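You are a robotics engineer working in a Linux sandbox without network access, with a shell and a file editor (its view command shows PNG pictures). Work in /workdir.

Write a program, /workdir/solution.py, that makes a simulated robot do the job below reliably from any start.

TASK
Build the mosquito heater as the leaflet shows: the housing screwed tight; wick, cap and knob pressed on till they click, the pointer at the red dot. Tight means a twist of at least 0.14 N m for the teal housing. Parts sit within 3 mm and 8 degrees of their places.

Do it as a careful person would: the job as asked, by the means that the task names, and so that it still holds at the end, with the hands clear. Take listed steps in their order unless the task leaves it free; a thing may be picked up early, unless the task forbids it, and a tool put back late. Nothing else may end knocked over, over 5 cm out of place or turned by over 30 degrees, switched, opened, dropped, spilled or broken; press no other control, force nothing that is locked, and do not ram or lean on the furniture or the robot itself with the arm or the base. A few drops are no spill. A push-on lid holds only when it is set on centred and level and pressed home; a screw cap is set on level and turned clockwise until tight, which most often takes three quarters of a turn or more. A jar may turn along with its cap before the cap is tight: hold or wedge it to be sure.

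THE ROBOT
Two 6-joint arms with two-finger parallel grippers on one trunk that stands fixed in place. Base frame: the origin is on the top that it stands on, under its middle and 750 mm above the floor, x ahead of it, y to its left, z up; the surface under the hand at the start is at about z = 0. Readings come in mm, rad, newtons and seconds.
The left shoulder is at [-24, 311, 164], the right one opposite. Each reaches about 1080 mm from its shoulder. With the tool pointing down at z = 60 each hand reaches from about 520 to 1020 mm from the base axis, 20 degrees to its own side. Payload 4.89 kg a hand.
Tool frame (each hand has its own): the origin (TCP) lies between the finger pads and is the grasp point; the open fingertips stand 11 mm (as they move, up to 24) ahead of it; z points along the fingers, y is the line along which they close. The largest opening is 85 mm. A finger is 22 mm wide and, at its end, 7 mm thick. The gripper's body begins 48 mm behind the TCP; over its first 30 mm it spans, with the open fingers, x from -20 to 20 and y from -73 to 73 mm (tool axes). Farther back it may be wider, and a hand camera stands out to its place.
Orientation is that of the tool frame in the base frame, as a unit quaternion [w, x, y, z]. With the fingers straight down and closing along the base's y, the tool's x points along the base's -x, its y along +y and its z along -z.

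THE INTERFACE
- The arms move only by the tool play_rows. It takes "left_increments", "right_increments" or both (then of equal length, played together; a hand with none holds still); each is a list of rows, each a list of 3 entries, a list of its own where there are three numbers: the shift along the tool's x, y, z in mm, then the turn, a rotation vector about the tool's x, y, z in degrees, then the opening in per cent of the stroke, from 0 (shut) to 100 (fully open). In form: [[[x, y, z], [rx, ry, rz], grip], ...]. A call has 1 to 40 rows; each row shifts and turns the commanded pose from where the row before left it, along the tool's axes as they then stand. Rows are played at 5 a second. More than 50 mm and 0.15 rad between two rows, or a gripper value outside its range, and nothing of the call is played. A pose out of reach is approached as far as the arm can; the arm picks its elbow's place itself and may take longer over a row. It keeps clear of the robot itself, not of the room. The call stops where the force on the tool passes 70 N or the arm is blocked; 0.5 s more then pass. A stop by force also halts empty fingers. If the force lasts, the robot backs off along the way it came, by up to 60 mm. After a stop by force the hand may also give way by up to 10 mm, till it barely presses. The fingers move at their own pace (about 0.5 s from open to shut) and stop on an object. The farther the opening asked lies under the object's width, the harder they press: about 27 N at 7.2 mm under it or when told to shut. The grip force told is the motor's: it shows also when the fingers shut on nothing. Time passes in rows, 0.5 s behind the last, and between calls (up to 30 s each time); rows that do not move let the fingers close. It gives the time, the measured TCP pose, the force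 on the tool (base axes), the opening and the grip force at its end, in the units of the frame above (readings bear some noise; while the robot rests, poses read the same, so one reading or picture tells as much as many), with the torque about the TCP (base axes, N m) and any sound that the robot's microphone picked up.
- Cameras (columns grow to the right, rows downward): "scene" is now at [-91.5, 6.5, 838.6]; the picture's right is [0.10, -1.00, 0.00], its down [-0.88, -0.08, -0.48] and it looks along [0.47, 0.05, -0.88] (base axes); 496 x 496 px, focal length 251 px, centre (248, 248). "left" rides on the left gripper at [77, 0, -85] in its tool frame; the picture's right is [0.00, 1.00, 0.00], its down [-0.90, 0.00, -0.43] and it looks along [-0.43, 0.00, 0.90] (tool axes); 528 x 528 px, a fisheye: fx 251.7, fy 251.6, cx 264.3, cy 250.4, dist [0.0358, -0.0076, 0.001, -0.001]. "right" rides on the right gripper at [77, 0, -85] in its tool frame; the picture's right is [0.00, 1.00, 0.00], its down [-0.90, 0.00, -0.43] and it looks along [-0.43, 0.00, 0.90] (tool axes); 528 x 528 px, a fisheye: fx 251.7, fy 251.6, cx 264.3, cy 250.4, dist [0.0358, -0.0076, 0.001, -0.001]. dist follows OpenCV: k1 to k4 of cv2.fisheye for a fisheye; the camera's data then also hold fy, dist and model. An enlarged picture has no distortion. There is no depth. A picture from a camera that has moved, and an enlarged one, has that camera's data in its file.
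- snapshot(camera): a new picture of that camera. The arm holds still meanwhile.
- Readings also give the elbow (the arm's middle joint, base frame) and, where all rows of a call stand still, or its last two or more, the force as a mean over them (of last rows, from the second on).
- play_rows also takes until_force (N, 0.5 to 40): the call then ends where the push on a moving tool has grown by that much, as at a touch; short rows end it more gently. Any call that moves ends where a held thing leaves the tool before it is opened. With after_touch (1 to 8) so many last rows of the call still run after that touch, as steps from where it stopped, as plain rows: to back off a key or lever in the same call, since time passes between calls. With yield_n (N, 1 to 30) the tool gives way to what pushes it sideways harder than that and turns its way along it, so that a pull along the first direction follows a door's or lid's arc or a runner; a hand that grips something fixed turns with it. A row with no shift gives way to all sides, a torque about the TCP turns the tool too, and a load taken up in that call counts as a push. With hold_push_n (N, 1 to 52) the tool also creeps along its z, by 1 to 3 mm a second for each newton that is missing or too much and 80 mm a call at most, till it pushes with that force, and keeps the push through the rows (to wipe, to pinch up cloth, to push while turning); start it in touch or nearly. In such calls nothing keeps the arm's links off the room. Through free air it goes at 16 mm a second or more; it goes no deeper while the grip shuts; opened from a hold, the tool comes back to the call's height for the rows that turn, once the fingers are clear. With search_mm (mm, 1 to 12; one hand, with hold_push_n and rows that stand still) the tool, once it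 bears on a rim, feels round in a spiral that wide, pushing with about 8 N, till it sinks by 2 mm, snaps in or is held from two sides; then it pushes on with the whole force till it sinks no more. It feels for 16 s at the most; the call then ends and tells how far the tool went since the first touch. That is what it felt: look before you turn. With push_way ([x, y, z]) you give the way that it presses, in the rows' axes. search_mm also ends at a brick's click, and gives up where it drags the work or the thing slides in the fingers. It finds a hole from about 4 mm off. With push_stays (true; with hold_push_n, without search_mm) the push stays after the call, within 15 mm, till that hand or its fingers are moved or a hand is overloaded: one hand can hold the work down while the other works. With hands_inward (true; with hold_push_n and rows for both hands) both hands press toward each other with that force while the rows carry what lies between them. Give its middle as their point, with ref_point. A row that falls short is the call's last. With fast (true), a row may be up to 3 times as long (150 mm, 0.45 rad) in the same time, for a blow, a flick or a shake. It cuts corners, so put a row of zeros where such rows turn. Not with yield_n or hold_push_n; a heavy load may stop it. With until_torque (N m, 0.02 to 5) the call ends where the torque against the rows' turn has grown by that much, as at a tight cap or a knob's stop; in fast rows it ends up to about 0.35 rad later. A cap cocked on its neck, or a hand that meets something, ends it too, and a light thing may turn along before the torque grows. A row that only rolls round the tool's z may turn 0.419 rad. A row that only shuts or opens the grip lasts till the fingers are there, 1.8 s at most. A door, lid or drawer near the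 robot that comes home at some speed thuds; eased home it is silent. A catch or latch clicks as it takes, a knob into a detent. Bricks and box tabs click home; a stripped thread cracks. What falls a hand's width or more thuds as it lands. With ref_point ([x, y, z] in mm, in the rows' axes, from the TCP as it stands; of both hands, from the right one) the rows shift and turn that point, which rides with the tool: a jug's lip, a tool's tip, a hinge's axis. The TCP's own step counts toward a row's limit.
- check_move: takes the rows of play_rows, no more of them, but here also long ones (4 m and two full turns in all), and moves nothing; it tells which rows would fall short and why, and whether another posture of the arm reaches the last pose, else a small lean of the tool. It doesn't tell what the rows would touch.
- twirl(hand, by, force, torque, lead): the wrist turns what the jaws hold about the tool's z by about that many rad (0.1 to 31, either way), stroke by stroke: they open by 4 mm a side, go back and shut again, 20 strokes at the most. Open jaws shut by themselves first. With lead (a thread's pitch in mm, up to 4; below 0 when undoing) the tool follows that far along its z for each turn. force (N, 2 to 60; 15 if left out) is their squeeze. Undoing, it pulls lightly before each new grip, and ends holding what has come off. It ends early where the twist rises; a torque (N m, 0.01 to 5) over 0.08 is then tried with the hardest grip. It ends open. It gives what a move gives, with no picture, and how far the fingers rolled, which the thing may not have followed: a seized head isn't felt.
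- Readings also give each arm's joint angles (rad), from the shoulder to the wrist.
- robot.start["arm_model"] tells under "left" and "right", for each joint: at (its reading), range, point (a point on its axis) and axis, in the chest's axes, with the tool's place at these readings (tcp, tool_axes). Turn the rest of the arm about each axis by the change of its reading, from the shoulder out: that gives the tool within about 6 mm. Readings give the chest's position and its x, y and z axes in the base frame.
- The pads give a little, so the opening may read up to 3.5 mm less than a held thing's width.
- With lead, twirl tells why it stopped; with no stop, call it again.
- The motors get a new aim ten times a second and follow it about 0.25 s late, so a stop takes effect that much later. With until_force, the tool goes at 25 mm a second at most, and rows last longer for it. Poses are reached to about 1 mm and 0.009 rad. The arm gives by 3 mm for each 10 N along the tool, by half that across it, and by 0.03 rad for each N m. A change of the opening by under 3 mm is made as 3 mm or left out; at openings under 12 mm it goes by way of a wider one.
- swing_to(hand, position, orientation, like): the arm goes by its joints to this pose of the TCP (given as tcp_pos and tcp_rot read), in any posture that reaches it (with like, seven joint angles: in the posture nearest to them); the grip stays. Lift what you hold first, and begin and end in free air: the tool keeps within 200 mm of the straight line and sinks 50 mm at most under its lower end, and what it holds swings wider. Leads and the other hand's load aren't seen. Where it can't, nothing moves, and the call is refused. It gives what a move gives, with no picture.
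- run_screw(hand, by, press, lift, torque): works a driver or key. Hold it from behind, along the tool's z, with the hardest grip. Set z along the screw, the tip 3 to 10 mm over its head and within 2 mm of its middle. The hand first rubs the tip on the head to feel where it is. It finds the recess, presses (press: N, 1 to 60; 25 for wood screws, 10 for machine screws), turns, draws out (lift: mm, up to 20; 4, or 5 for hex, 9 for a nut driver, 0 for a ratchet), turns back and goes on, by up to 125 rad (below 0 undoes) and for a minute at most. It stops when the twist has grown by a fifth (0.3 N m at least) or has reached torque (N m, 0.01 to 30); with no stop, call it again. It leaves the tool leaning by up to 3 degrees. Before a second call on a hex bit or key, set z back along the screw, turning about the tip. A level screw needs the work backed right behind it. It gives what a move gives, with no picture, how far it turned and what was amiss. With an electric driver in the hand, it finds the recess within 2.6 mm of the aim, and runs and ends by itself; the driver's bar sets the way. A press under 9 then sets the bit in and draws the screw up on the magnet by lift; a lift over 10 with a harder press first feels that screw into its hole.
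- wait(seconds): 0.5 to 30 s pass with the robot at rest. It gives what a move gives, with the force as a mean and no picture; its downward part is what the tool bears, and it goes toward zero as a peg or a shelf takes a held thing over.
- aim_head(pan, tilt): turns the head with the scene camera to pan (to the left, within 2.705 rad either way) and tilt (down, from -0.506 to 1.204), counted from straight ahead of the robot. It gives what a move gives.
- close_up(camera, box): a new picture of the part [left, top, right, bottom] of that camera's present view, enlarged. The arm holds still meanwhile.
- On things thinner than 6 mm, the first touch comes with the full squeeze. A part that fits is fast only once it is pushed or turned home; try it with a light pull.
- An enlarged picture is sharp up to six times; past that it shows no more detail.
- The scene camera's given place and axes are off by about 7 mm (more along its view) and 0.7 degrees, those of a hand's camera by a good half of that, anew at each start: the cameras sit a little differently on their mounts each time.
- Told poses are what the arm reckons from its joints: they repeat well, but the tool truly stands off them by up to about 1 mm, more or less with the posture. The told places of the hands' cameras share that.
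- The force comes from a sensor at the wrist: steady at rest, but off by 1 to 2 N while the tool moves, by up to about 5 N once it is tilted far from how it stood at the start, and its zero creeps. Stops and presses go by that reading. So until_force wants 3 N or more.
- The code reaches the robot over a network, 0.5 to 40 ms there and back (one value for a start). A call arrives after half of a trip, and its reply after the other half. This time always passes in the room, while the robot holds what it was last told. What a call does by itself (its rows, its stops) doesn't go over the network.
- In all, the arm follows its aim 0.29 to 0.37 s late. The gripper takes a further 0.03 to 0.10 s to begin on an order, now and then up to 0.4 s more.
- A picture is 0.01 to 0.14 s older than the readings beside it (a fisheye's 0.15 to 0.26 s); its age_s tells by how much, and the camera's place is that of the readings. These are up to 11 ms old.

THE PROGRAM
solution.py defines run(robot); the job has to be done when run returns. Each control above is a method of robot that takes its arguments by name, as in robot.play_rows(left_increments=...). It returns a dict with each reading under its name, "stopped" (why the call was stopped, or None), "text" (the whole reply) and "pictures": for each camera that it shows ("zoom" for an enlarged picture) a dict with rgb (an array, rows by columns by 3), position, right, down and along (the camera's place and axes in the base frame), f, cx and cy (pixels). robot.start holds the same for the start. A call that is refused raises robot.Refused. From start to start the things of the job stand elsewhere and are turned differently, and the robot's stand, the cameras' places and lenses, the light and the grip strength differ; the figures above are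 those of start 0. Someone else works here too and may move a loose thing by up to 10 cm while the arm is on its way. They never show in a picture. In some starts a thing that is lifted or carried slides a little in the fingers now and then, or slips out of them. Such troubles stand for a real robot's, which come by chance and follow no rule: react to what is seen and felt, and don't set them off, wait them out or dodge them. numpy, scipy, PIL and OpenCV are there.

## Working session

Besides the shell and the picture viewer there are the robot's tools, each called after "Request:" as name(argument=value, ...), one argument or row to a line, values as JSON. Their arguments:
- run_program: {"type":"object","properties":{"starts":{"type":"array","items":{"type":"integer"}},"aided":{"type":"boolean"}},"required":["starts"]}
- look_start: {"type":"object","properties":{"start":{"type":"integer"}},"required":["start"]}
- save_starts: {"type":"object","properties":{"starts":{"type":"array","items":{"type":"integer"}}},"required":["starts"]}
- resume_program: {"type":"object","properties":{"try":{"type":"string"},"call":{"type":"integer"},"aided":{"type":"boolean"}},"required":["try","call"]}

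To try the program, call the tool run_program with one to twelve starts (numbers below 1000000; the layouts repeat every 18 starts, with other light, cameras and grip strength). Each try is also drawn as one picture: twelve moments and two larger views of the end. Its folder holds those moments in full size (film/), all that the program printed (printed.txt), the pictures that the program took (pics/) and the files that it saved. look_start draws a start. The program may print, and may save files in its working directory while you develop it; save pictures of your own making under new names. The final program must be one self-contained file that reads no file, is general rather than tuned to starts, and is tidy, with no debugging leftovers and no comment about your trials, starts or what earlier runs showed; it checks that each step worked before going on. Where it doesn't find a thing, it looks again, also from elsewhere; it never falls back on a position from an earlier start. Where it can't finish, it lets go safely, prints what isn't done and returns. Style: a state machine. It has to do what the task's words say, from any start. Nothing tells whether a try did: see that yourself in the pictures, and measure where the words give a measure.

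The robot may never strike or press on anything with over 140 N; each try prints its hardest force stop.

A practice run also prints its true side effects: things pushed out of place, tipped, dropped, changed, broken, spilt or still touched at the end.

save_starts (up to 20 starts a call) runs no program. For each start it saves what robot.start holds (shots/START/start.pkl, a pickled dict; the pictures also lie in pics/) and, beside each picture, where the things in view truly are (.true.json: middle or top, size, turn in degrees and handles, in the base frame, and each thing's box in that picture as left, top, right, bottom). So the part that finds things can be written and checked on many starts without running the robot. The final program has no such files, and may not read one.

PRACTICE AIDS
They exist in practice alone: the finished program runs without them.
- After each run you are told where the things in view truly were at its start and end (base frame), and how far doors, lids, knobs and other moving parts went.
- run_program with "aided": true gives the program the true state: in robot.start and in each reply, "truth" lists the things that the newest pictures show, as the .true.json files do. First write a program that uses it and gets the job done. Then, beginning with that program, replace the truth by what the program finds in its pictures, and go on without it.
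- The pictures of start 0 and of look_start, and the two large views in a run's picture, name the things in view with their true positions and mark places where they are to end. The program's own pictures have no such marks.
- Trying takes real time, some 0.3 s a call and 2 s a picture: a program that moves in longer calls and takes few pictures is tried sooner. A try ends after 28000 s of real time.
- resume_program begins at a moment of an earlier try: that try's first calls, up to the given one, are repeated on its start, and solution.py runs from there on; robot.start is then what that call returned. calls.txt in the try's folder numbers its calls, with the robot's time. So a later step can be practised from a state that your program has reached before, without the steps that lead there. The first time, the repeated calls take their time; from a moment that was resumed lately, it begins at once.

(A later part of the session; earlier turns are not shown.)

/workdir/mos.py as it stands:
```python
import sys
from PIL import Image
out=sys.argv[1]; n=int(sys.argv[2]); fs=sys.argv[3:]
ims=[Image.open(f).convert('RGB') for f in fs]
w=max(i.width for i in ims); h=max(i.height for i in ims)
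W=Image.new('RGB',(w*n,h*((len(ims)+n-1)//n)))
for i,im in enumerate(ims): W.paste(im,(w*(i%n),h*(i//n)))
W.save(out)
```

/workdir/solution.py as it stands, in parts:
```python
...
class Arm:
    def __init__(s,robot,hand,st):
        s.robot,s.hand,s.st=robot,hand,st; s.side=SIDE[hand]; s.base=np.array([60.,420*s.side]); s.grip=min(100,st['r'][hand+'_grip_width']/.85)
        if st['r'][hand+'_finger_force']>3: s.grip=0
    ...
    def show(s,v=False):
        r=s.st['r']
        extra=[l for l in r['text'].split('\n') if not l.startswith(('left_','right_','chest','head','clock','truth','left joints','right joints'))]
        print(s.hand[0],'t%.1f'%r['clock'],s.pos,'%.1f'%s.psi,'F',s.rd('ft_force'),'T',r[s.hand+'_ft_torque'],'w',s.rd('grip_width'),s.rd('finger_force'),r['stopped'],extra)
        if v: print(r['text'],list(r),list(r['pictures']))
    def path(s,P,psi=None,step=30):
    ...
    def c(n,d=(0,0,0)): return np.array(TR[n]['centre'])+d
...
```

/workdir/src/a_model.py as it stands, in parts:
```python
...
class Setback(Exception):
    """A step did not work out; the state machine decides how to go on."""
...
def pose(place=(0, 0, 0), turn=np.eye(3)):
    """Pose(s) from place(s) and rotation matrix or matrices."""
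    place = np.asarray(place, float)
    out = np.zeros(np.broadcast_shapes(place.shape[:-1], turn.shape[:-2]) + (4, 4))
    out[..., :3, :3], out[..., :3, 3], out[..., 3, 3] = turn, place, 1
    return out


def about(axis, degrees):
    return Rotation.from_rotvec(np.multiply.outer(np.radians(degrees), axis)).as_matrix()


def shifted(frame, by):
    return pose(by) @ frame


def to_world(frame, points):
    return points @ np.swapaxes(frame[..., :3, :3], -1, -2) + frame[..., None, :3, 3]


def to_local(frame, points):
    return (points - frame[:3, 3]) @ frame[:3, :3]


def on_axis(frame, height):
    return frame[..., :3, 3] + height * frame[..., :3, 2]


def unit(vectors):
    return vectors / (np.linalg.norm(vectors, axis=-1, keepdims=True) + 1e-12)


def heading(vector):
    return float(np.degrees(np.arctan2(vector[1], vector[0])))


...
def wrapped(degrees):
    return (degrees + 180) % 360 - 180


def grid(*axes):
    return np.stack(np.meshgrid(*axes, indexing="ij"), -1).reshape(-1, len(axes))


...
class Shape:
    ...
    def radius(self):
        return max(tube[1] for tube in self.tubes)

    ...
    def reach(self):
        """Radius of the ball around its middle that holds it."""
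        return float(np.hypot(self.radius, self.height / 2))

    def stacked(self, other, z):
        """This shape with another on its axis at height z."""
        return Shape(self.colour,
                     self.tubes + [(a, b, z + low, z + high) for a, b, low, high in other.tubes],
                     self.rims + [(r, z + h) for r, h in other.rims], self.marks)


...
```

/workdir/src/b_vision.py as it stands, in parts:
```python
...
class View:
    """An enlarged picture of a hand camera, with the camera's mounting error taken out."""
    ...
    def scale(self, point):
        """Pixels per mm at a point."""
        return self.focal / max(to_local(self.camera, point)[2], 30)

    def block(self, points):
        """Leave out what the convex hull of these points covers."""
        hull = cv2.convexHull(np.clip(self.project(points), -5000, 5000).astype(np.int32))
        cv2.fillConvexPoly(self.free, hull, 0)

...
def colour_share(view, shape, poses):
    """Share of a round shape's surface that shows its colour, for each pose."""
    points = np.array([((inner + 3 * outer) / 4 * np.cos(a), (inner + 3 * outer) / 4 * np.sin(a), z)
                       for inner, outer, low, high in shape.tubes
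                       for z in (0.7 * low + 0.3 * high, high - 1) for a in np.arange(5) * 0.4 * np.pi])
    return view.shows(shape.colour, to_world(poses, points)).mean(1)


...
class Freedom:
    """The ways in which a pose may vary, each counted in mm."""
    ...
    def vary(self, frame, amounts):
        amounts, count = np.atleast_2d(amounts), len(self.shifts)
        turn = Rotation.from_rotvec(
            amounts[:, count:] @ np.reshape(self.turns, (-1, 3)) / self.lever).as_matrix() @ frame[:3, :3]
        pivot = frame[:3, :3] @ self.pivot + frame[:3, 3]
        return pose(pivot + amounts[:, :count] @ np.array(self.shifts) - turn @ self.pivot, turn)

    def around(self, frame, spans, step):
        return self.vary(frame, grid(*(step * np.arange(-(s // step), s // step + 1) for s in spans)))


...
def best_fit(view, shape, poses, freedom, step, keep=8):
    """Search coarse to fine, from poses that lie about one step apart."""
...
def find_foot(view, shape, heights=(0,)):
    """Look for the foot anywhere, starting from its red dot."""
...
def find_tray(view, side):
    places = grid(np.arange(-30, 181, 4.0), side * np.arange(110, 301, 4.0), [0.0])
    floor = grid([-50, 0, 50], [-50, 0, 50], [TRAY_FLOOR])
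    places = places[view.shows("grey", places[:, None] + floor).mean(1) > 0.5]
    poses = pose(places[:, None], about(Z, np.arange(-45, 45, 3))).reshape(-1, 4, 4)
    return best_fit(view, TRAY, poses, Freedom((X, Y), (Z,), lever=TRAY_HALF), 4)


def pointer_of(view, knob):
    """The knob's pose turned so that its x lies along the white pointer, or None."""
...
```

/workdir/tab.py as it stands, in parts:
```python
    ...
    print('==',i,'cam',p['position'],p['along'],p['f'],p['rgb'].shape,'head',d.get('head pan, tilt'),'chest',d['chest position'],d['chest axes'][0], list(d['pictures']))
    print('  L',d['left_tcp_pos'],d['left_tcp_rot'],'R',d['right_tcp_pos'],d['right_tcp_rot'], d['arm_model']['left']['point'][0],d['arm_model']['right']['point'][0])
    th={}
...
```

```bash
cd /workdir; cat > src/c_arm.py <<'E'
# ---------------------------------------------------------------- the arms
# A stance is (x, y, z, yaw, pitch) of the tool. Yaw is the heading of the
# camera's side; a positive pitch leans the wrist toward that side.

STROKE = 85.0
PAD_HALF, PAD_LENGTH = 11.0, 37.5
FINGERS_DOWN = np.diag([1.0, -1.0, -1.0])


def tool_pose(stance):
    stance = np.asarray(stance, float)
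    return pose(stance[..., :3], about(Z, stance[..., 3]) @ about(Y, stance[..., 4]) @ FINGERS_DOWN)


def raised(stance, by):
    return stance + np.array([0, 0, by, 0, 0])


def between(stances, step, turn=7.5):
    """Stances along a route, at most one step and one turn apart, without the first."""
    out = []
    for a, b in zip(stances, stances[1:]):
        gap = np.subtract(b, a)
        count = int(max(np.linalg.norm(gap[:3]) / step, np.linalg.norm(gap[3:]) / turn)) + 1
        out.extend(np.linspace(a, b, count + 1)[1:])
    return np.array(out)


def tip_reach(opening):
    """How far the fingertips stand ahead of the TCP; the fingers swing on links."""
    return np.sqrt(57.15 ** 2 - (opening / 2 - 5.4) ** 2) - 32.7


def pad_reach(angle):
    """How far a pad's rounded end reaches from its middle, at an angle to the finger."""
    return 4 + 7 * (abs(np.cos(np.radians(angle))) + abs(np.sin(np.radians(angle))))


def hand_balls(opening):
    """The gripper, its camera and the wrist as balls (x, y, z, radius) in the tool frame."""
    tip, inner = tip_reach(opening), opening / 2
    finger = [(x, inner + 3.5, tip - z, 3.5) for x in (-7.5, 0, 7.5) for z in (3.5, 10, 18, 26, 34)]
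    finger += [(x, inner + 9, tip - z, 5) for x in (-5, 5) for z in (11, 20, 30)]
    low, high = np.array([inner + 25, tip - 47]), np.array([56 + opening / 10, -62 - opening / 4])
    finger += [(x, *(low + t * (high - low)), 9) for x in (-9, 0, 9) for t in (0, 0.33, 0.66, 1)]
    finger += [(x, inner + 8, tip - 42, 8) for x in (-12, 12)]
    body = [(0, y, -68, 21) for y in (-22, 0, 22)] + [(0, 0, z, 41) for z in range(-120, -200, -18)]
    body += [(0, 0, z, 47) for z in (-205, -230, -255)]
    body += [(80, 0, -97, 21), (56, 0, -110, 14), (-40, -8, -100, 23), (-40, 8, -100, 23)]
    return np.array(finger + [(x, -y, z, r) for x, y, z, r in finger] + body, float)


def part_balls(shape, frame):
    """A round part's skin as balls of no radius."""
    points = np.array([t @ (outer, 0, z) for _, outer, low, high in shape.tubes
                       for z in np.linspace(low, high, int((high - low) / 12) + 2)
                       for t in about(Z, np.arange(0, 360, 30))])
    return np.pad(to_world(frame, points), ((0, 0), (0, 1)))


class Arm:
    WRIST, WRIST_LINK, WRIST_OFFSET = 242.0, 100.0, 134.0

    def __init__(self, robot, name, readings):
        self.robot, self.name, self.readings = robot, name, readings
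        self.side = 1 if name == "left" else -1
        self.base = np.array(robot.start["arm_model"][name]["point"][0][:2])
        self.aim, self.aim_known = self.frame, True     # the pose that the rows have asked for
        self.opening = min(self.width, STROKE)
        self.lens = robot.start["pictures"][name]
        self.camera = np.linalg.inv(self.frame) @ View(self.lens, pose()).told
        self.mount, self.calibrated = pose(), False

    def read(self, what):
        return np.array(self.readings[f"{self.name}_{what}"], float)

    @property
    def frame(self):
        return pose(self.read("tcp_pos"), Rotation.from_quat(np.roll(self.read("tcp_rot"), -1)).as_matrix())

    @property
    def width(self):
        return float(self.read("grip_width"))

    @property
    def stance(self):
        frame = self.aim
        pitch = np.degrees(np.arctan2(-frame[2, 0], -frame[2, 2]))
        return self.unwound(np.array([*frame[:3, 3], heading(frame[:3, 1]) + 90, pitch]))

    def bearing(self, stances):
        """Heading of the plane in which the arm bends."""
        out = on_axis(tool_pose(stances), -self.WRIST)[..., :2] - self.base
        sine = np.minimum(self.WRIST_OFFSET / np.linalg.norm(out, axis=-1), 1)
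        return np.degrees(np.arctan2(out[..., 1], out[..., 0]) + self.side * np.arcsin(sine))

    def roll(self, stances):
        """Roughly the last joint's angle from the middle of its range."""
        return stances[..., 3] - self.bearing(stances) - 180 * self.side

    def unwound(self, stance):
        """The same pose with the yaw that the last joint can reach."""
        roll = self.roll(stance)
        return stance + np.array([0, 0, 0, wrapped(roll) - roll, 0])

    def balls(self, stances, carried):
        """Centres and radii of the balls that ride on the tool, and of those at the forearm's end."""
        frames, plane = tool_pose(stances), about(Z, self.bearing(stances))
        normal = plane[..., 1]
        joint = on_axis(frames, -self.WRIST) + self.WRIST_LINK * unit(np.cross(normal, frames[..., :3, 2]))
        forearm = np.stack([joint + self.side * t * normal for t in (-15, 30, 80, 135)], -2)
        return (np.concatenate([to_world(frames, carried[:, :3]), forearm], -2),
                np.concatenate([carried[:, 3], [50] * 4]))

    def _rows(self, frames):
        steps = np.linalg.inv(np.concatenate([self.aim[None], frames[:-1]])) @ frames
        turns = Rotation.from_matrix(steps[:, :3, :3]).as_rotvec(degrees=True)
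        return [[step[:3, 3].tolist(), turn.tolist(), float(100 * self.opening / STROKE)]
                for step, turn in zip(steps, turns)]

    def reaches(self, route):
        """Whether the arm can follow the route without meeting the robot or a joint's end."""
        for coarse in (1, 2, 4):
            stances = between([self.stance, *route], 90 * coarse, 30 * coarse)
            if len(stances) <= 40:
                break
        reply = self.robot.check_move(**{f"{self.name}_increments": self._rows(tool_pose(stances))})
        return "fall short" not in reply["text"]

    def play(self, frames, **options):
        """Pass through the poses. Returns the last reply."""
        for first in range(0, len(frames), 40):
            batch = frames[first:first + 40]
            reply = self.robot.play_rows(**{f"{self.name}_increments": self._rows(batch)}, **options)
            self.readings.update(reply)
            self._track(batch[-1], bool(reply["stopped"]) or "hold_push_n" in options)
            if reply["stopped"]:
                break
        return reply

    def _track(self, goal, cut_short):
        """Update the aim. The joints stick a little, so one reading corrects it only in part."""
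        actual, force = self.frame, self.read("ft_force")
        loaded = np.linalg.norm(force) > 6
        if cut_short or np.linalg.norm((goal - actual)[:3, 3]) > (12 if loaded else 4):
            give = actual[:3, :3] @ ((force @ actual[:3, :3]) * (0.15, 0.15, 0.3))
            self.aim, self.aim_known = shifted(actual, -give * loaded), False
        elif loaded:
            self.aim = goal
        else:
            travel = np.linalg.norm((goal - self.aim)[:3, 3])
            share = min(0.1 + np.sqrt(travel) / 25, 0.8) if self.aim_known else 1.0
            error = Rotation.from_matrix(actual[:3, :3] @ goal[:3, :3].T).as_rotvec()
            turn = Rotation.from_rotvec(error * (share / 2 if self.aim_known else 1)).as_matrix()
            self.aim = pose(goal[:3, 3] + share * (actual - goal)[:3, 3], turn @ goal[:3, :3])
            self.aim_known = True

    def move(self, *route, step=30, **options):
        return self.play(tool_pose(between([self.stance, *route], step)), **options)

    def stay(self, rows, **options):
        return self.play(np.array([self.aim] * rows), **options)

    def grip(self, opening, rows=2):
        self.opening = float(np.clip(opening, 0, STROKE))
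        return self.stay(rows)

    def look(self, point, radius):
        """An enlarged picture of what lies within a radius of a point."""
        lens, size = self.lens, self.lens["rgb"].shape[0]
        ray = to_local(self.frame @ self.camera @ self.mount, point)
        angle = np.arctan2(np.hypot(*ray[:2]), ray[2])
        angle *= 1 + sum(k * angle ** (2 * i + 2) for i, k in enumerate(lens["dist"]))
        half = int(np.clip(lens["f"] * np.arctan(radius / np.linalg.norm(ray)), size / 12, size / 3.4))
        middle = np.array([lens["cx"], lens["cy"]]) + lens["f"] * angle * unit(ray[:2])
        u, v = (int(c) for c in np.clip(middle, half, size - half))
        reply = self.robot.close_up(camera=self.name, box=[u - half, v - half, u + half, v + half])
        return View(reply["pictures"]["zoom"], self.mount)

    def block_fingers(self, view):
        inner, tip = self.width / 2, tip_reach(self.width)
        for side in (-1, 1):
            view.block(to_world(self.frame, grid([-12, 12], side * np.array([inner - 1, inner + 13]),
                                                 [tip + 1, tip - PAD_LENGTH])))
            view.block(to_world(self.frame, grid([-19, 19], side * np.array([inner, inner + 33]),
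                                                 [tip - PAD_LENGTH, tip - 60])))
        return view


# ------------------------------------------------------------- obstacles

@dataclass
class Block:
    frame: np.ndarray
    half: tuple

    def distance(self, points):
        over = np.abs(to_local(self.frame, points)) - self.half
        return np.linalg.norm(np.maximum(over, 0), axis=-1) + np.minimum(over.max(-1), 0)


@dataclass
class Post:
    frame: np.ndarray
    radius: float
    low: float
    high: float

    def distance(self, points):
        local = to_local(self.frame, points)
        out = np.hypot(local[..., 0], local[..., 1]) - self.radius
        up = np.maximum(self.low - local[..., 2], local[..., 2] - self.high)
        return np.hypot(np.maximum(out, 0), np.maximum(up, 0)) + np.minimum(np.maximum(out, up), 0)


def robot_body(arms):
    """The table's top and the robot's own fixed parts: camera mast, its bracket, arm bases."""
    return [Block(pose((0, 0, -50)), (2000, 2000, 50)),
            Post(pose(), 58, 0, 46), Post(pose(), 50, 0, 80),
            Block(pose((-29, 0, 89)), (102, 29, 14)),
            Block(pose((-11, 0, 100), about(Y, -13)), (26, 19, 800)),
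            *(Post(pose((*arm.base, 0)), 80, 0, 235) for arm in arms)]


def posts(shape, frame):
    return [Post(frame, outer + 1, low, high) for _, outer, low, high in shape.tubes]


def tray_blocks(frame):
    rims = [Block(frame @ pose(t @ (TRAY_HALF - 2, 0, 0), t), (3, TRAY_HALF, TRAY_RIM))
            for t in about(Z, [0, 90, 180, 270])]
    return rims + [Block(frame, (TRAY_HALF, TRAY_HALF, TRAY_FLOOR))]


def gaps(obstacles, arm, stances, carried):
    """The least gap to each obstacle over some stances."""
    centres, radii = arm.balls(np.asarray(stances), carried)
    return np.array([(obstacle.distance(centres) - radii).min() for obstacle in obstacles])


def crowding(gap):
    """A cost that grows as gaps narrow."""
    return np.inf if gap.min() < 0.5 else float((np.maximum(15 - gap, 0) ** 2).sum())


E
cat > src/d_job.py <<'E'
# ----------------------------------------------------------------- the job

def resting(shape, places, way):
    """Poses of a round shape that stands, is upside down or lies with its middle over the places."""
    if way == "lying":
        turns, lift = about(Z, np.arange(0, 360, 10)) @ about(Y, 90), shape.radius
    else:
        turns, lift = about(Y, [0 if way == "standing" else 180]), shape.height / 2
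    return pose(places[:, None] + lift * Z - turns[..., 2] * shape.height / 2, turns).reshape(-1, 4, 4)


def middle_of(part, frame):
    return on_axis(frame, part.shape.height / 2)


class Job:
    SURVEY_HEIGHT = 180.0

    def __init__(self, robot):
        self.robot = robot
        readings = dict(robot.start)
        self.left, self.right = Arm(robot, "left", readings), Arm(robot, "right", readings)
        self.arm = None
        self.foot = None
        self.trays, self.loose, self.built = {}, {}, {}
        self.holder = None
        self.held = None

    def obstacles(self, without=None):
        found = robot_body((self.left, self.right))
        found.append(Block(pose((211, 0, 0), about(Y, 27)) @ pose((100, 0, 0)), (100, 230, 300)))
        for frame in self.trays.values():
            found += tray_blocks(frame)
        if self.holder is not None:
            found.append(Post(self.holder, HOLDER_RADIUS, -HOLDER_FLOOR, HOLDER_TOP - HOLDER_FLOOR))
        if self.foot is not None:
            found.append(Block(self.foot @ pose(FOOT_MIDDLE), FOOT_HALF + (1, 1, 0)))
            found += posts(self.assembly(), self.foot)
        for part in PARTS:
            if part.name in self.loose and part is not without:
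                found += posts(part.shape, self.loose[part.name])
        return found

    def assembly(self):
        shape = FOOT
        for part in PARTS[:-1]:
            if part.name in self.built:
                shape = shape.stacked(part.shape, self.built[part.name][2, 3])
        return shape

    def floor(self, places):
        places = np.array(places, float)
        places[..., 2] = 0
        for tray in self.trays.values():
            places[np.abs(to_local(tray, places)[..., :2]).max(-1) < TRAY_HALF, 2] = TRAY_FLOOR
        return places

    def route_to(self, goal, then=()):
        arm, start = self.arm, self.arm.stance
        carried = hand_balls(arm.width)
        if self.held is not None:
            carried = np.vstack([carried, part_balls(self.part.shape, self.held)])
        obstacles = self.obstacles()
        needed = np.minimum(gaps(obstacles, arm, [start, goal], carried) - 0.5, 10)
        tries = 0
        for lift, out in itertools.product(range(0, 200, 20), (None, 130, 180)):
            top = max(start[2], goal[2]) + lift
            route = [raised(start, top - start[2]), raised(goal, top - goal[2]), goal]
            if out:
                route.insert(1, np.r_[out, (route[0][1:] + route[1][1:]) / 2])
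            if (gaps(obstacles, arm, between([start, *route], 8, 5), carried) >= needed).all():
                if arm.reaches([*route, *then]):
                    return route
                tries += 1
                if tries == 3:
                    break
        return None

    def go(self, goal):
        route = self.route_to(np.array(goal, float))
        if route is None:
            raise Setback("no clear way")
        self.follow(route)

    def follow(self, route):
        if self.arm.move(*route, step=30 if self.held is None else 20)["stopped"]:
            raise Setback("the arm was stopped on its way")

    def park(self, arm):
        here, s = arm.stance, arm.side
        arm.move(raised(here, max(340 - here[2], 0)), (110, 170 * s, 480, 30 * s, 0),
                 (-40, 260 * s, 600, 30 * s, 0), (-90, 340 * s, 620, 30 * s, 0), step=40)

    def use(self, arm):
        self.park(self.left if arm is self.right else self.right)
        here, s = arm.stance, arm.side
        if here[2] > 550:
            route = [(-40, 260 * s, 600, 30 * s, 0), (110, 170 * s, 480, 30 * s, 0)]
        else:
            route = [raised(here, max(340 - here[2], 0)), (380, 250 * s, 360, 110 * s, 0)]
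        arm.move(*route, (150, 0, 330, 0, 0), (110, 0, self.SURVEY_HEIGHT, 0, 0), step=40)
        self.arm = arm

    def calibrate(self):
        arm, shape = self.arm, self.assembly()
        heights = range(-24, 25, 8)
        fit = find_foot(arm.look(np.array([115.0, 0, 0]), 170), shape, heights)
        seen_from = np.linalg.inv(arm.frame)
        middle = to_world(fit.frame, FOOT_MIDDLE[None])[0]
        sights = []
        for dy, yaw in ((-55, 0), (55, 0), (0, 90), (0, 180)):
            arm.move((np.clip(middle[0], 115, 160), middle[1] + dy, 160, yaw * arm.side, 0))
            arm.stay(1)
            view = arm.block_fingers(arm.look(middle + shape.height / 3 * Z, 90))
            fit = find_foot(view, shape, heights)
            print('cal', fit.frame[:3, 3], fit.score, fit.support)
            sights.append((view, fit))
        level = Freedom((X, Y), (Z,))
        first = shifted(sights[0][1].frame, -sights[0][1].frame[2, 3] * Z)

        def misses(x):
            arm.mount = pose(x[:3], Rotation.from_rotvec(x[3:6], degrees=True).as_matrix())
            self.foot = level.vary(first, x[6:])[0]
            for view, _ in sights:
                view.mount = arm.mount
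            return np.concatenate([fit.misses(view, self.foot) / view.scale(middle) for view, fit in sights]
                                  + [x[:3] / 100, x[3:6] / 2])
        solution = least_squares(misses, np.zeros(9), loss="soft_l1", f_scale=0.3)
        print('mount', solution.x, np.median(np.abs(misses(solution.x))))

    def survey(self, side):
        self.go((85, 190 * side, self.SURVEY_HEIGHT, 0, 0))
        view = self.arm.block_fingers(self.arm.look(np.array([75.0, 190 * side, 0]), 165))
        tray = find_tray(view, side)
        self.trays[side] = tray.frame
        for part in (PARTS[:3] if side > 0 else PARTS[3:]):
            places = self.floor(WORK_AREA[WORK_AREA[:, 1] * side > 80])
            if part is WICK:
                places = places + 3 * Z
            poses = pose(places)
            fit = best_fit(view, part.shape, poses[colour_share(view, part.shape, poses) > 0.5], Freedom((X, Y)), 2)
            print(part.name, fit.frame[:3, 3], fit.score)
            self.loose[part.name] = fit.frame
        if side > 0:
            self.holder = self.loose["wick"]

    def measure(self, part, frame, span=(5, 5, 2)):
        view = self.arm.block_fingers(self.arm.look(middle_of(part, frame), part.shape.reach + 8))
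        freedom = Freedom((X, Y, Z))
        fit = best_fit(view, part.shape, freedom.around(frame, span, 1.5), freedom, 1.5)
        if part is KNOB:
            fit.frame = pointer_of(view, fit.frame)
        print('measure', part.name, fit.frame[:3, 3], '%.1f %.2f %.2f' % (heading(fit.frame[:3, 0]), fit.score, fit.support))
        return fit

    def measure_foot(self):
        shape = self.assembly()
        view = self.arm.block_fingers(self.arm.look(to_world(self.foot, np.array([[30, 0, 15 + shape.height / 3]]))[0], 72))
        if self.held is not None:
            view.block(part_balls(self.part.shape, self.arm.frame @ self.held)[:, :3])
        fit = best_fit(view, shape, FOOT_FREEDOM.around(self.foot, (3, 3, 0, 1.5), 1.5), FOOT_FREEDOM, 1.5)
        print('foot', fit.frame[:3, 3], '%.1f %.2f %.2f' % (heading(fit.frame[:3, 0]), fit.score, fit.support))
        self.foot = fit.frame

    def measure_held(self):
        part, tool = self.part, self.arm.frame
        guess = tool @ self.held
        view = self.arm.look(middle_of(part, guess), part.shape.reach + 8)
        freedom = Freedom(tuple(tool[:3, :3].T), (tool[:3, 1],), (0, 0, part.tips + PAD_HALF), part.shape.reach)
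        fit = best_fit(view, part.shape, freedom.around(guess, (5, 0, 6, part.shape.reach * 0.25), 1.2), freedom, 1.2)
        if part is KNOB:
            fit.frame = pointer_of(view, fit.frame)
        old, self.held = self.held, np.linalg.inv(tool) @ fit.frame
        print('held', part.name, self.held[:3, 3], (self.held - old)[:3, 3], 'tilt %.2f %.2f %.2f' % (self.tilt(self.held), fit.score, fit.support))

    @staticmethod
    def tilt(held):
        return float(np.degrees(np.arctan2(-held[0, 2], -held[2, 2])))

    def seat_stance(self, part, held, yaw, height):
        stance = np.array([0, 0, 0, yaw, self.tilt(held)])
        target = self.foot[:3, 3] + height * Z
        if part is KNOB:
            target = target + self.foot[:3, 0] * SHAFT[0]
            stance[3] += wrapped(heading(-self.foot[:3, 1]) - heading((tool_pose(stance) @ held)[:3, 0]))
        stance[:3] = target - (tool_pose(stance) @ held)[:3, 3]
        return self.arm.unwound(stance)

    def stance_cost(self, stance, part, obstacles):
        column = [raised(stance, z) for z in (0, 10, 20, 35, 50)]
        if abs(self.arm.roll(stance)) > 165:
            return np.inf
        hand = np.vstack([hand_balls(part.width + 14), hand_balls(part.width)])
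        return crowding(gaps(obstacles, self.arm, column, hand)) + 0.1 * abs(stance[3]) + 3 * abs(stance[4])

    def placings(self, part, held):
        obstacles = self.obstacles(part)
        stances = [self.seat_stance(part, held, yaw, part.seat) for yaw in range(0, 360, 360 if part is KNOB else 15)]
        return sorted(((self.stance_cost(s, part, obstacles), s) for s in stances), key=lambda c: c[0])

    def grasps(self, part, frame):
        obstacles, options = self.obstacles(part), []
        for yaw, pitch in itertools.product(range(0, 360, 15), (0, -8, 8, -16, 16)):
            stance = np.array([0, 0, 0, yaw, pitch], float)
            pad = on_axis(frame, part.tips + pad_reach(pitch))
            stance[:3] = pad - tool_pose(stance)[:3, 2] * (tip_reach(part.width) - PAD_HALF)
            stance = self.arm.unwound(stance)
            cost = self.stance_cost(stance, part, obstacles)
            if part is KNOB and cost < np.inf:
                cost += self.placings(part, np.linalg.inv(tool_pose(stance)) @ frame)[0][0]
            if cost < np.inf:
                options.append((cost, stance))
        return sorted(options, key=lambda c: c[0])

    def pick(self, part):
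        arm, self.part = self.arm, part
        frame = self.loose[part.name]
        arm.grip(part.width + 14)
        over = part.shape.height - part.tips + 15
        for cost, stance in self.grasps(part, frame)[:12]:
            route = self.route_to(raised(stance, over), [stance])
            print('grasp', cost, stance, route is not None)
            if route:
                break
        self.follow(route)
        arm.stay(1)
        seen = self.measure(part, frame).frame
        if part is KNOB:
            frame = seen
            stance = self.grasps(part, frame)[0][1]
            self.go(raised(stance, over))
            seen = self.measure(part, frame).frame
        stance[:3] += (seen - frame)[:3, 3]
        arm.move(raised(stance, over - 5))
        arm.move(stance, step=4, until_force=6)
        arm.grip(0, 3)
        self.held = np.linalg.inv(arm.frame) @ seen
        del self.loose[part.name]
        arm.move(raised(stance, 55 if part is WICK else 20), step=6)
        self.measure_held()

    def place(self, part):
        arm = self.arm
        clear = max(part.entry, self.assembly().height if part is not KNOB else 0) - part.seat
        for cost, stance in self.placings(part, self.held)[:12]:
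            route = self.route_to(raised(stance, clear + 30), [stance])
            print('place', cost, stance, route is not None)
            if route:
                break
        self.follow(route)
        arm.stay(1)
        self.measure_foot()
        self.measure_held()
        self.yaw = stance[3]
        arm.move(self.seat_stance(part, self.held, self.yaw, part.seat + clear + 8), step=8)
        self.measure_foot()
        arm.move(self.seat_stance(part, self.held, self.yaw, part.entry + 4), step=4, until_force=5)
        print('bottom', (arm.frame @ self.held)[:3, 3] - self.foot[:3, 3])
        arm.move(self.seat_stance(part, self.held, self.yaw, part.seat - 4), step=1.4, until_force=4)
        print('bottom', (arm.frame @ self.held)[:3, 3] - self.foot[:3, 3])

    def release(self, part):
        arm = self.arm
        frame = arm.frame @ self.held
        arm.grip(part.width + 14, 3)
        self.held = None
        arm.move(raised(arm.stance, part.shape.height - part.tips + 15), step=8)
        fit = self.measure(part, pose(frame[:3, 3]), (3, 3, 5))
        self.built[part.name] = np.linalg.inv(self.foot) @ fit.frame
        print('built', part.name, self.built[part.name][:3, 3], heading(self.built[part.name][:3, 0]))
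E
cat > src/z_debug.py <<'E'


# ---- development logging
import pickle, traceback
np.set_printoptions(precision=2, suppress=True, linewidth=170)
class Logged:
    def __init__(s, robot): s.r, s.start, s.Refused, s.n = robot, robot.start, robot.Refused, 0
    def __getattr__(s, name):
        def call(**kw):
            r = getattr(s.r, name)(**kw); s.n += 1
            if 'clock' in r:
                h = kw.get('hand') or ('left' if 'left_increments' in kw else 'right')
                opts = {k: v for k, v in kw.items() if 'increments' not in k}
                extra = [l for l in r['text'].split('\n') if not l.startswith(('left_', 'right_', 'chest', 'head', 'clock', 'truth', 'left joints', 'right joints'))]
                if opts or extra or r['stopped'] or np.linalg.norm(r[h + '_ft_force']) > 3:
                    print(' #%d %s t%.0f' % (s.n, h[0], r['clock']), r[h + '_tcp_pos'], 'F', r[h + '_ft_force'], 'T', r[h + '_ft_torque'], 'w', r[h + '_grip_width'], r[h + '_finger_force'], *opts.values(), *extra, '| STOP' if r['stopped'] else '')
            return r
        return call
def save(job, tag):
    d = {k: v for k, v in job.__dict__.items() if k in ('foot', 'trays', 'loose', 'built', 'holder', 'held', 'yaw')}
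    d['arms'] = {a.name: (a.mount, a.camera, a.opening, {k: v for k, v in a.lens.items() if k != 'rgb'}) for a in (job.left, job.right)}
    d['cur'] = job.arm.name
    pickle.dump(d, open('state_%s.pkl' % tag, 'wb')); print('SAVED', tag, 'at call', job.robot.n)
def restore(robot, blob):
    d = pickle.loads(blob); robot = Logged(robot); robot.start = dict(robot.r.wait(seconds=0.5))
    robot.start['arm_model'] = {'left': {'point': [[60., 420.]]}, 'right': {'point': [[60., -420.]]}}
    robot.start['pictures'] = {h: dict(d['arms'][h][3], rgb=np.zeros((528, 528, 3))) for h in d['arms']}
    job = Job(robot)
    for a in (job.left, job.right): a.mount, a.camera, a.opening = d['arms'][a.name][:3]
    job.arm = getattr(job, d.pop('cur')); d.pop('arms'); job.__dict__.update(d); return job
E
cat > main.py <<'E'
def run(robot):
    j=Job(Logged(robot))
    j.use(j.right); j.calibrate(); j.survey(1)
    j.pick(REFILL); j.place(REFILL); j.release(REFILL)
    j.pick(WICK); j.place(WICK); save(j,'wick')
    for f in (8,14,20,27):
        r=j.arm.stay(5,hold_push_n=f,push_way=(-j.arm.aim[2,:3]).tolist())
        print('bottom', (j.arm.frame @ j.held)[:3, 3] - j.foot[:3, 3])
        if 'click' in r['text']: print({k:v for k,v in r.items() if not k.startswith(('left','right','text'))}); break
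    j.arm.stay(3,hold_push_n=2,push_way=(-j.arm.aim[2,:3]).tolist())
    j.release(WICK)
    j.pick(HOUSING); j.place(HOUSING); save(j,'housing')
E
cat src/[a-d]_*.py src/z_debug.py main.py > solution.py; python3 -c "import solution"
```

```text
(no output)
```

Request:
run_program(
  starts=[15],
)

```text
start 15: the program ran to its end; ended at 140 s after 86 calls; force stops 0; side effects: mh hood is still touched; picture: runs/009_start15/film.png
truly, at the start (base frame, mm): heater foot middle [142.0, -22.0, 19.0], turned -91.0 degrees; yellow refill middle [12.0, 227.0, 33.0], turned -96.0 degrees; clay heating ring middle [13.0, -197.0, 13.0], turned -87.0 degrees; heat shield middle [18.0, -272.0, 14.0], turned -87.0 degrees; wick middle [4.0, 153.0, 48.0], turned -96.0 degrees; teal housing middle [85.0, 204.0, 42.0], turned -96.0 degrees; vented cap middle [89.0, -203.0, 20.0], turned -87.0 degrees; timer knob middle [93.0, -278.0, 13.0], turned -17.0 degrees; heater leaflet middle [310.0, -10.0, 133.0], turned -90.0 degrees; laundry tray middle [560.0, -10.0, 20.0], turned -90.0 degrees; yellow long-sleeved t-shirt middle [565.0, -156.0, 24.0], its own corners (two of the hem, then the upper outer ends) [[627.0, -116.0, 9.0], [631.0, -156.0, 6.0], [601.0, -235.0, 8.0], [488.0, -148.0, 6.0]], the middle of its top edge [589.0, -238.0, 6.0], 18% lying open; folded teal t-shirt middle [305.0, -598.0, 31.0], turned -89.0 degrees; folded teal t-shirt middle [314.0, -593.0, 10.0], turned -91.0 degrees; red t-shirt middle [552.0, 140.0, 23.0], its own corners (two of the hem, then the upper outer ends) [[636.0, 108.0, 7.0], [553.0, 95.0, 26.0], [521.0, 188.0, 6.0], [629.0, 24.0, 6.0]], the middle of its top edge [461.0, 146.0, 8.0], 25% lying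 open
truly, at the end (base frame, mm): heater foot middle [142.0, -22.0, 19.0], turned -91.0 degrees; yellow refill middle [144.0, 13.0, 52.0], turned -51.0 degrees; clay heating ring middle [13.0, -197.0, 13.0], turned -87.0 degrees; heat shield middle [18.0, -272.0, 14.0], turned -87.0 degrees; wick middle [144.0, 13.0, 74.0], turned -130.0 degrees; teal housing middle [143.0, 12.0, 68.0], turned -97.0 degrees; vented cap middle [89.0, -203.0, 20.0], turned -87.0 degrees; timer knob middle [93.0, -278.0, 13.0], turned -17.0 degrees; heater leaflet middle [310.0, -10.0, 133.0], turned -90.0 degrees; refill tray middle [48.0, 188.0, 27.0], turned -96.0 degrees; heater parts tray middle [56.0, -235.0, 6.0], turned -87.0 degrees; laundry tray middle [560.0, -10.0, 20.0], turned -90.0 degrees; red t-shirt middle [552.0, 140.0, 23.0], its own corners (two of the hem, then the upper outer ends) [[636.0, 108.0, 7.0], [553.0, 95.0, 26.0], [521.0, 188.0, 6.0], [629.0, 24.0, 6.0]], the middle of its top edge [461.0, 146.0, 8.0], 25% lying open
t [142.95  12.78   1.01] -91.4 0.64 0.91
held wick [ 8.7   0.07 81.45] [-0.06  0.93 -0.07] tilt 7.73 0.44 0.85
foot [142.98  12.94   1.21] -91.4 0.61 0.89
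 #58 r t90 [145.2, 13.6, 167.0] F [0.3, -0.4, -0.2] T [0.06, 0.03, 0.0] w 6.8 35.1 5 
bottom [-0.38  0.92 83.92]
 #59 r t98 [145.8, 12.6, 117.7] F [-0.1, 0.1, 1.3] T [0.0, 0.0, 0.0] w 6.8 35.0 4 stopped in row 38 (right hand): the force on the tool changed by as much as was asked; the commanded pose now lies on the row's line, as far along as the tool got | STOP
bottom [ 0.22 -0.08 34.62]
SAVED wick at call 59
 #60 r t100 [145.9, 13.0, 117.5] F [-0.8, -1.0, 8.2] T [-0.02, 0.07, 0.0] w 6.8 35.2 8 [0.1376220310361022, 0.0038510347032784755, 0.9904773324540104] 
bottom [ 0.32  0.48 34.43]
 #61 r t102 [145.6, 13.6, 117.5] F [-2.7, -2.0, 14.6] T [-0.04, 0.0, 0.02] w 6.8 35.0 14 [0.13762334191001974, 0.0058454697609352756, 0.9904673877744749] 
bottom [ 0.35  0.43 34.41]
 #62 r t104 [145.5, 13.5, 116.4] F [-4.6, -2.6, 19.9] T [-0.01, 0.06, 0.0] w 6.8 35.4 20 [0.13366383640098156, -0.0021289461716450363, 0.9910244429007644] heard: snap 
bottom [ 0.09  0.49 33.32]
 #63 r t105 [145.4, 13.6, 115.4] F [-3.1, -4.0, 27.4] T [-0.12, -0.01, 0.01] w 6.8 35.3 27 [0.1356426807538059, -0.0001359145097733526, 0.9907578133354122] 
bottom [ 0.48  0.59 32.31]
 #64 r t106 [145.4, 13.4, 115.6] F [-1.1, 0.0, 3.2] T [-0.02, -0.1, 0.01] w 6.8 35.8 2 [0.12971016666166785, -0.0001299701068754187, 0.9915519430530979] 
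measure wick [143.07  13.14  35.17] 0.0 0.38 0.79
built wick [-0.21  0.09 33.96] 91.3777159623756
grasp 1.4210854715202005e-15 [ 84.93 204.21  70.35  -0.     0.  ] True
measure housing [ 84.62 204.58   5.02] 0.0 0.57 0.95
 #74 r t119 [84.6, 204.5, 69.8] F [-0.3, -0.3, -0.1] T [0.02, -0.06, -0.01] w 72.1 0.0 6 
held housing [ 0.4   0.5  64.34] [ 0.12  0.58 -0.74] tilt 0.35 0.56 0.91
place 17.440303831879767 [142.97  13.44  90.05   0.     0.35] True
foot [142.99  12.51   1.19] -91.4 0.55 0.86
held housing [ 0.31  0.34 64.48] [-0.1  -0.16  0.14] tilt 0.37 0.59 0.93
foot [142.84  12.34   0.04] -91.4 0.56 0.84
 #85 r t136 [143.1, 12.7, 113.0] F [0.2, 0.3, -0.2] T [-0.06, 0.02, 0.0] w 57.5 35.3 5 
bottom [ 0.44  0.02 48.47]
 #86 r t140 [142.6, 12.5, 95.1] F [-0.6, 0.1, 0.3] T [-0.03, -0.09, 0.0] w 57.5 35.4 4 stopped in row 15 (right hand): the force on the tool changed by as much as was asked; the commanded pose now lies on the row's line, as far along as the tool got | STOP
bottom [-0.06 -0.18 30.57]
SAVED housing at call 86
```

```bash
cd /workdir; head -34 runs/009_start15/printed.txt | cut -c1-150; F=($(ls runs/009_start15/pics/*zoom.png)); python3 mos.py pics/m.png 4 ${F[7]} ${F[8]} ${F[13]} ${F[16]} ${F[17]} ${F[19]} ${F[20]} ${F[22]}; python3 -c "
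from PIL import Image
i=Image.open('pics/m.png');i.resize((1400,700),Image.LANCZOS).save('pics/m.png')"
```

```text
cal [132.5   16.77 -12.42] 0.7261308020260259 0.96875
cal [132.85  16.8  -11.86] 0.722852525910297 0.9652777777777778
cal [146.77  22.37 -12.53] 0.6975070063303321 0.9513888888888888
cal [152.41   7.84 -12.19] 0.7409997223563061 0.9895833333333334
mount [  5.12  -3.33 -15.29   0.09  -0.19   0.05  10.04  -4.47  -0.02] 0.1434477061164785
refill [ 11.85 227.55   5.  ] 0.5284760453875155
wick [  3.42 152.85   8.  ] 0.3587043632230877
housing [ 84.93 204.21   5.  ] 0.6085181273985242
grasp 4.499999999999995 [ 11.85 227.55  45.5  -45.     0.  ] True
measure refill [ 12.14 227.77   5.31] 0.0 0.56 0.93
 #25 r t49 [12.5, 228.4, 45.6] F [0.0, 0.6, 0.2] T [-0.09, -0.01, 0.02] w 54.1 0.1 6 
held refill [-0.41  1.2  40.56] [-0.52  0.39 -0.03] tilt -0.28 0.53 0.94
place 81.4089934516216 [142.75  13.5   64.56   0.    -0.28] True
foot [142.56  12.58   0.39] -91.4 0.59 0.94
held refill [-0.63  0.26 40.23] [-0.22 -0.94 -0.33] tilt -0.36 0.53 0.92
foot [142.67  12.5   -0.1 ] -91.3 0.60 0.95
 #36 r t62 [142.9, 13.4, 81.8] F [-0.5, 0.1, -0.1] T [-0.01, -0.06, 0.01] w 39.4 35.0 5 
bottom [-0.16  0.56 41.67]
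 #37 r t65 [142.6, 13.2, 65.1] F [-0.2, 0.4, 0.6] T [-0.01, -0.04, -0.01] w 39.4 35.4 4 stopped in row 15 (right hand): the force on the tool changed 
bottom [-0.54  0.36 24.97]
measure refill [142.46  13.    24.57] 0.0 0.62 0.86
built refill [-0.5  -0.23 24.67] 91.28400097552087
grasp 43.52195343290997 [  5.04 153.78  90.19  30.     8.  ] True
measure wick [  3.45 153.04   8.47] 0.0 0.42 0.83
 #47 r t78 [5.3, 154.1, 90.5] F [0.1, -0.1, 0.0] T [0.01, 0.0, 0.0] w 21.1 0.1 6 
held wick [ 8.76 -0.86 81.51] [-0.24 -1.11  0.05] tilt 7.79 0.50 0.91
place 48.032127277236356 [145.04  11.63 115.85   0.     7.79] True
foot [142.95  12.78   1.01] -91.4 0.64 0.91
held wick [ 8.7   0.07 81.45] [-0.06  0.93 -0.07] tilt 7.73 0.44 0.85
foot [142.98  12.94   1.21] -91.4 0.61 0.89
 #58 r t90 [145.2, 13.6, 167.0] F [0.3, -0.4, -0.2] T [0.06, 0.03, 0.0] w 6.8 35.1 5 
bottom [-0.38  0.92 83.92]
 #59 r t98 [145.8, 12.6, 117.7] F [-0.1, 0.1, 1.3] T [0.0, 0.0, 0.0] w 6.8 35.0 4 stopped in row 38 (right hand): the force on the tool changed by as 
bottom [ 0.22 -0.08 34.62]
```

View /workdir/pics/m.png

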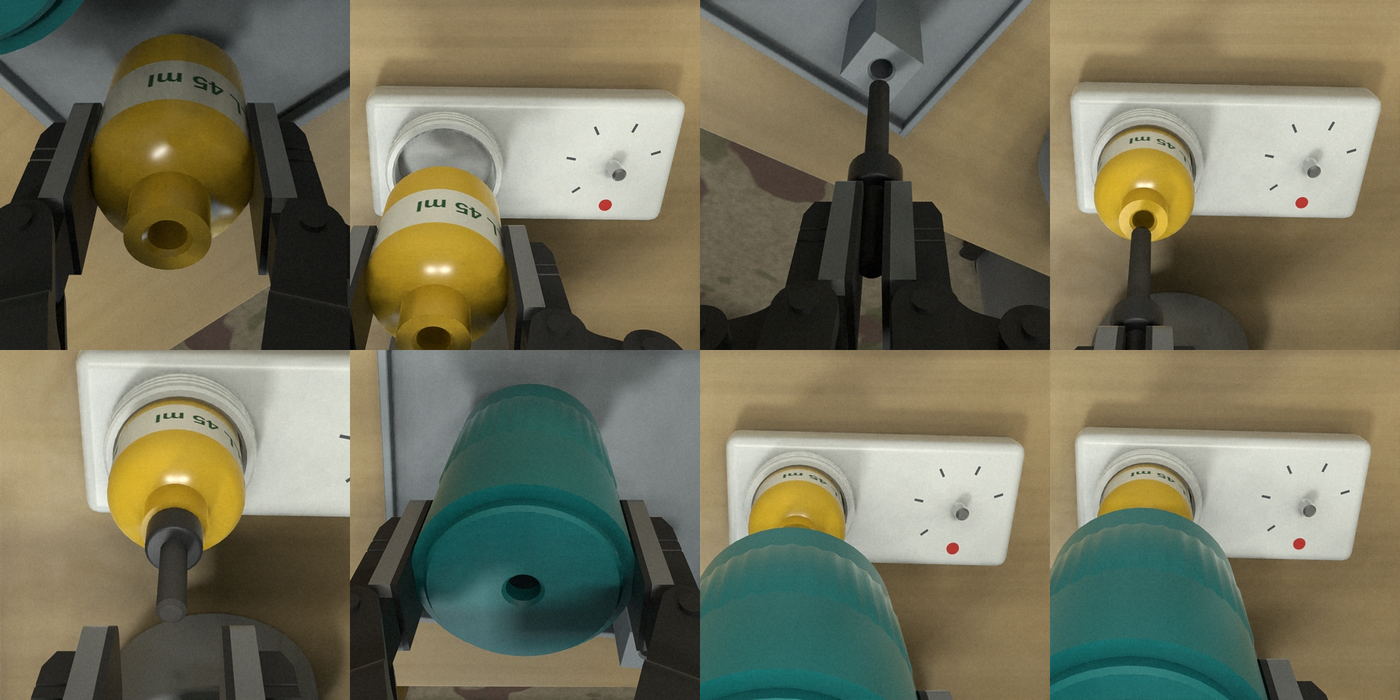

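```bash
cd /workdir; cat > mk.sh <<'E'
#!/bin/bash
# mk.sh [state.pkl]: development build with main.py
cat src/[a-d]_*.py src/z_debug.py > solution.py
if [ -n "$1" ]; then python3 -c "print('BLOB=',repr(open('$1','rb').read()))" >> solution.py; fi
cat main.py >> solution.py; python3 -c "import solution"
E
chmod +x mk.sh; sed -i "s/\*opts.values(), \*extra,/*[v for v in opts.values() if not isinstance(v, list)], *[e.replace('; the commanded pose now lies on the row\\\\'s line, as far along as the tool got', '').replace('the force on the tool changed by as much as was asked','touch') for e in extra],/" src/z_debug.py; cat > main.py <<'E'
def run(robot):
    j=restore(robot,BLOB);a=j.arm;j.part=HOUSING
    a.stay(3,hold_push_n=10)
    s=a.stance
    for k in range(5):
        for i in range(4):
            r=a.move(a.stance-[0,0,0,40,0],hold_push_n=10,until_torque=0.2)
            print('yaw',a.stance[3],a.read('ft_torque'))
            if r['stopped']:break
        if r['stopped']:break
        a.grip(70);
        z=a.frame[2,3]
        a.move([*s[:2],z,0,0]);a.stay(1);j.measure_foot();a.grip(0)
    j.robot.wait(seconds=1)
    a.grip(70);a.move([*s[:2],a.frame[2,3],0,0]);j.held=None
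    a.move(raised(a.stance,45));a.stay(1);j.built['housing']=pose([0,0,24]);j.measure_foot();j.measure(HOUSING,shifted(j.foot,26*Z),(3,3,5))
    save(j,'screwed')
E
./mk.sh runs/009_start15/state_housing.pkl
```

```text
(no output)
```

Request:
resume_program(
  try="009_start15",
  call=86,
)

```text
start 15: the program ran to its end; ended at 227 s after 47 calls; force stops 0; side effects: none; picture: runs/010_start15/film.png
truly, at the start (base frame, mm): heater foot middle [142.0, -22.0, 19.0], turned -91.0 degrees; yellow refill middle [12.0, 227.0, 33.0], turned -96.0 degrees; clay heating ring middle [13.0, -197.0, 13.0], turned -87.0 degrees; heat shield middle [18.0, -272.0, 14.0], turned -87.0 degrees; wick middle [4.0, 153.0, 48.0], turned -96.0 degrees; teal housing middle [85.0, 204.0, 42.0], turned -96.0 degrees; vented cap middle [89.0, -203.0, 20.0], turned -87.0 degrees; timer knob middle [93.0, -278.0, 13.0], turned -17.0 degrees; heater leaflet middle [310.0, -10.0, 133.0], turned -90.0 degrees; laundry tray middle [560.0, -10.0, 20.0], turned -90.0 degrees; yellow long-sleeved t-shirt middle [565.0, -156.0, 24.0], its own corners (two of the hem, then the upper outer ends) [[627.0, -116.0, 9.0], [631.0, -156.0, 6.0], [601.0, -235.0, 8.0], [488.0, -148.0, 6.0]], the middle of its top edge [589.0, -238.0, 6.0], 18% lying open; folded teal t-shirt middle [305.0, -598.0, 31.0], turned -89.0 degrees; folded teal t-shirt middle [314.0, -593.0, 10.0], turned -91.0 degrees; red t-shirt middle [552.0, 140.0, 23.0], its own corners (two of the hem, then the upper outer ends) [[636.0, 108.0, 7.0], [553.0, 95.0, 26.0], [521.0, 188.0, 6.0], [629.0, 24.0, 6.0]], the middle of its top edge [461.0, 146.0, 8.0], 25% lying open
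truly, at the end (base frame, mm): heater foot middle [139.0, -22.0, 19.0], turned -94.0 degrees; clay heating ring middle [13.0, -197.0, 13.0], turned -87.0 degrees; heat shield middle [18.0, -272.0, 14.0], turned -87.0 degrees; wick middle [142.0, 12.0, 74.0], turned -132.0 degrees; teal housing middle [142.0, 12.0, 62.0], turned -93.0 degrees; vented cap middle [89.0, -203.0, 20.0], turned -87.0 degrees; timer knob middle [93.0, -278.0, 13.0], turned -17.0 degrees; heater leaflet middle [310.0, -10.0, 133.0], turned -90.0 degrees; refill tray middle [48.0, 188.0, 27.0], turned -96.0 degrees; heater parts tray middle [56.0, -235.0, 6.0], turned -87.0 degrees; laundry tray middle [560.0, -10.0, 20.0], turned -90.0 degrees; red t-shirt middle [552.0, 140.0, 23.0], its own corners (two of the hem, then the upper outer ends) [[636.0, 108.0, 7.0], [553.0, 95.0, 26.0], [521.0, 188.0, 6.0], [629.0, 24.0, 6.0]], the middle of its top edge [461.0, 146.0, 8.0], 25% lying open
.04  -0.82] -91.4 0.45 0.45
 #11 r t162 [141.0, 14.4, 88.8] F [1.7, 5.5, 9.0] T [-0.12, 0.07, 0.07] w 57.1 35.4 10 0.2 
yaw -39.623891292928874 [-0.12  0.07  0.07]
 #12 r t164 [142.1, 15.2, 88.8] F [5.3, 6.3, 10.8] T [-0.08, -0.21, 0.05] w 57.1 35.7 10 0.2 
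yaw -79.77542514037012 [-0.08 -0.21  0.05]
 #13 r t166 [142.9, 14.1, 88.4] F [6.3, 0.1, 11.1] T [0.09, -0.18, 0.04] w 57.1 35.4 10 0.2 
yaw -119.90025648540134 [ 0.09 -0.18  0.04]
 #14 r t168 [141.6, 11.1, 88.3] F [3.0, -5.9, 10.9] T [-0.16, 0.01, 0.04] w 57.1 35.9 10 0.2 
yaw -159.83300129602225 [-0.16  0.01  0.04]
foot [135.92   9.27  -0.34] -89.4 0.12 0.46
 #20 r t180 [141.3, 13.9, 84.3] F [1.0, -4.3, 8.7] T [-0.22, 0.22, 0.02] w 56.8 35.9 10 0.2 
yaw -39.87750800208704 [-0.22  0.22  0.02]
 #21 r t182 [140.2, 14.1, 83.8] F [-4.5, -5.2, 9.5] T [-0.25, 0.18, 0.05] w 56.8 35.7 10 0.2 
yaw -79.85974401653826 [-0.25  0.18  0.05]
 #22 r t184 [139.6, 14.8, 83.5] F [-6.4, -1.6, 8.8] T [-0.06, 0.27, 0.04] w 56.8 36.0 10 0.2 
yaw -119.89776551572334 [-0.06  0.27  0.04]
 #23 r t186 [140.1, 16.1, 83.1] F [-7.0, 3.1, 10.0] T [0.02, 0.19, 0.03] w 56.8 36.2 10 0.2 
yaw -160.187642167601 [0.02 0.19 0.03]
foot [138.11  11.61  -0.32] -90.9 0.05 0.32
 #28 r t196 [144.0, 11.9, 81.5] F [-0.8, -1.0, 5.4] T [0.03, -0.14, -0.01] w 57.1 35.0 
 #29 r t198 [143.9, 11.7, 81.1] F [-1.8, -2.1, 7.7] T [-0.14, -0.05, 0.01] w 57.1 35.6 10 0.2 
yaw -39.77030121284912 [-0.14 -0.05  0.01]
 #30 r t200 [143.9, 11.6, 80.6] F [-1.6, -2.5, 7.4] T [-0.13, -0.01, 0.03] w 57.1 35.5 10 0.2 
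yaw -79.77221029436322 [-0.13 -0.01  0.03]
 #31 r t202 [143.7, 11.7, 80.3] F [-1.5, -3.3, 10.6] T [-0.16, -0.01, 0.01] w 57.1 35.5 10 0.2 
yaw -119.58604158116964 [-0.16 -0.01  0.01]
 #32 r t203 [143.6, 11.9, 80.0] F [-4.3, -0.6, 10.0] T [-0.17, -0.07, 0.02] w 57.1 35.9 10 0.2 
yaw -159.71828157097673 [-0.17 -0.07  0.02]
foot [140.67  11.13  -0.21] -95.1 0.39 0.74
 #38 r t216 [143.1, 12.6, 76.3] F [-1.8, -2.9, 10.1] T [-0.08, -0.08, 0.02] w 57.5 35.4 10 0.2 
yaw -39.73166036560323 [-0.08 -0.08  0.02]
 #39 r t218 [142.9, 13.0, 76.1] F [-0.5, 1.3, -0.5] T [-0.1, 0.0, -0.12] w 57.5 35.8 10 0.2 stopped in row 6 (right hand): the torque grew by the amount asked; the commanded pose is now the measured one | STOP
yaw -77.9819642097626 [-0.1   0.   -0.12]
 #40 r t219 [142.9, 13.0, 76.1] F [-1.0, 1.1, -0.4] T [-0.05, 0.02, -0.13] w 57.5 35.7 1 
foot [140.95  12.17   0.21] -94.1 0.65 0.95
measure housing [140.99  12.23  24.25] -94.1 0.56 0.92
SAVED screwed at call 46
```

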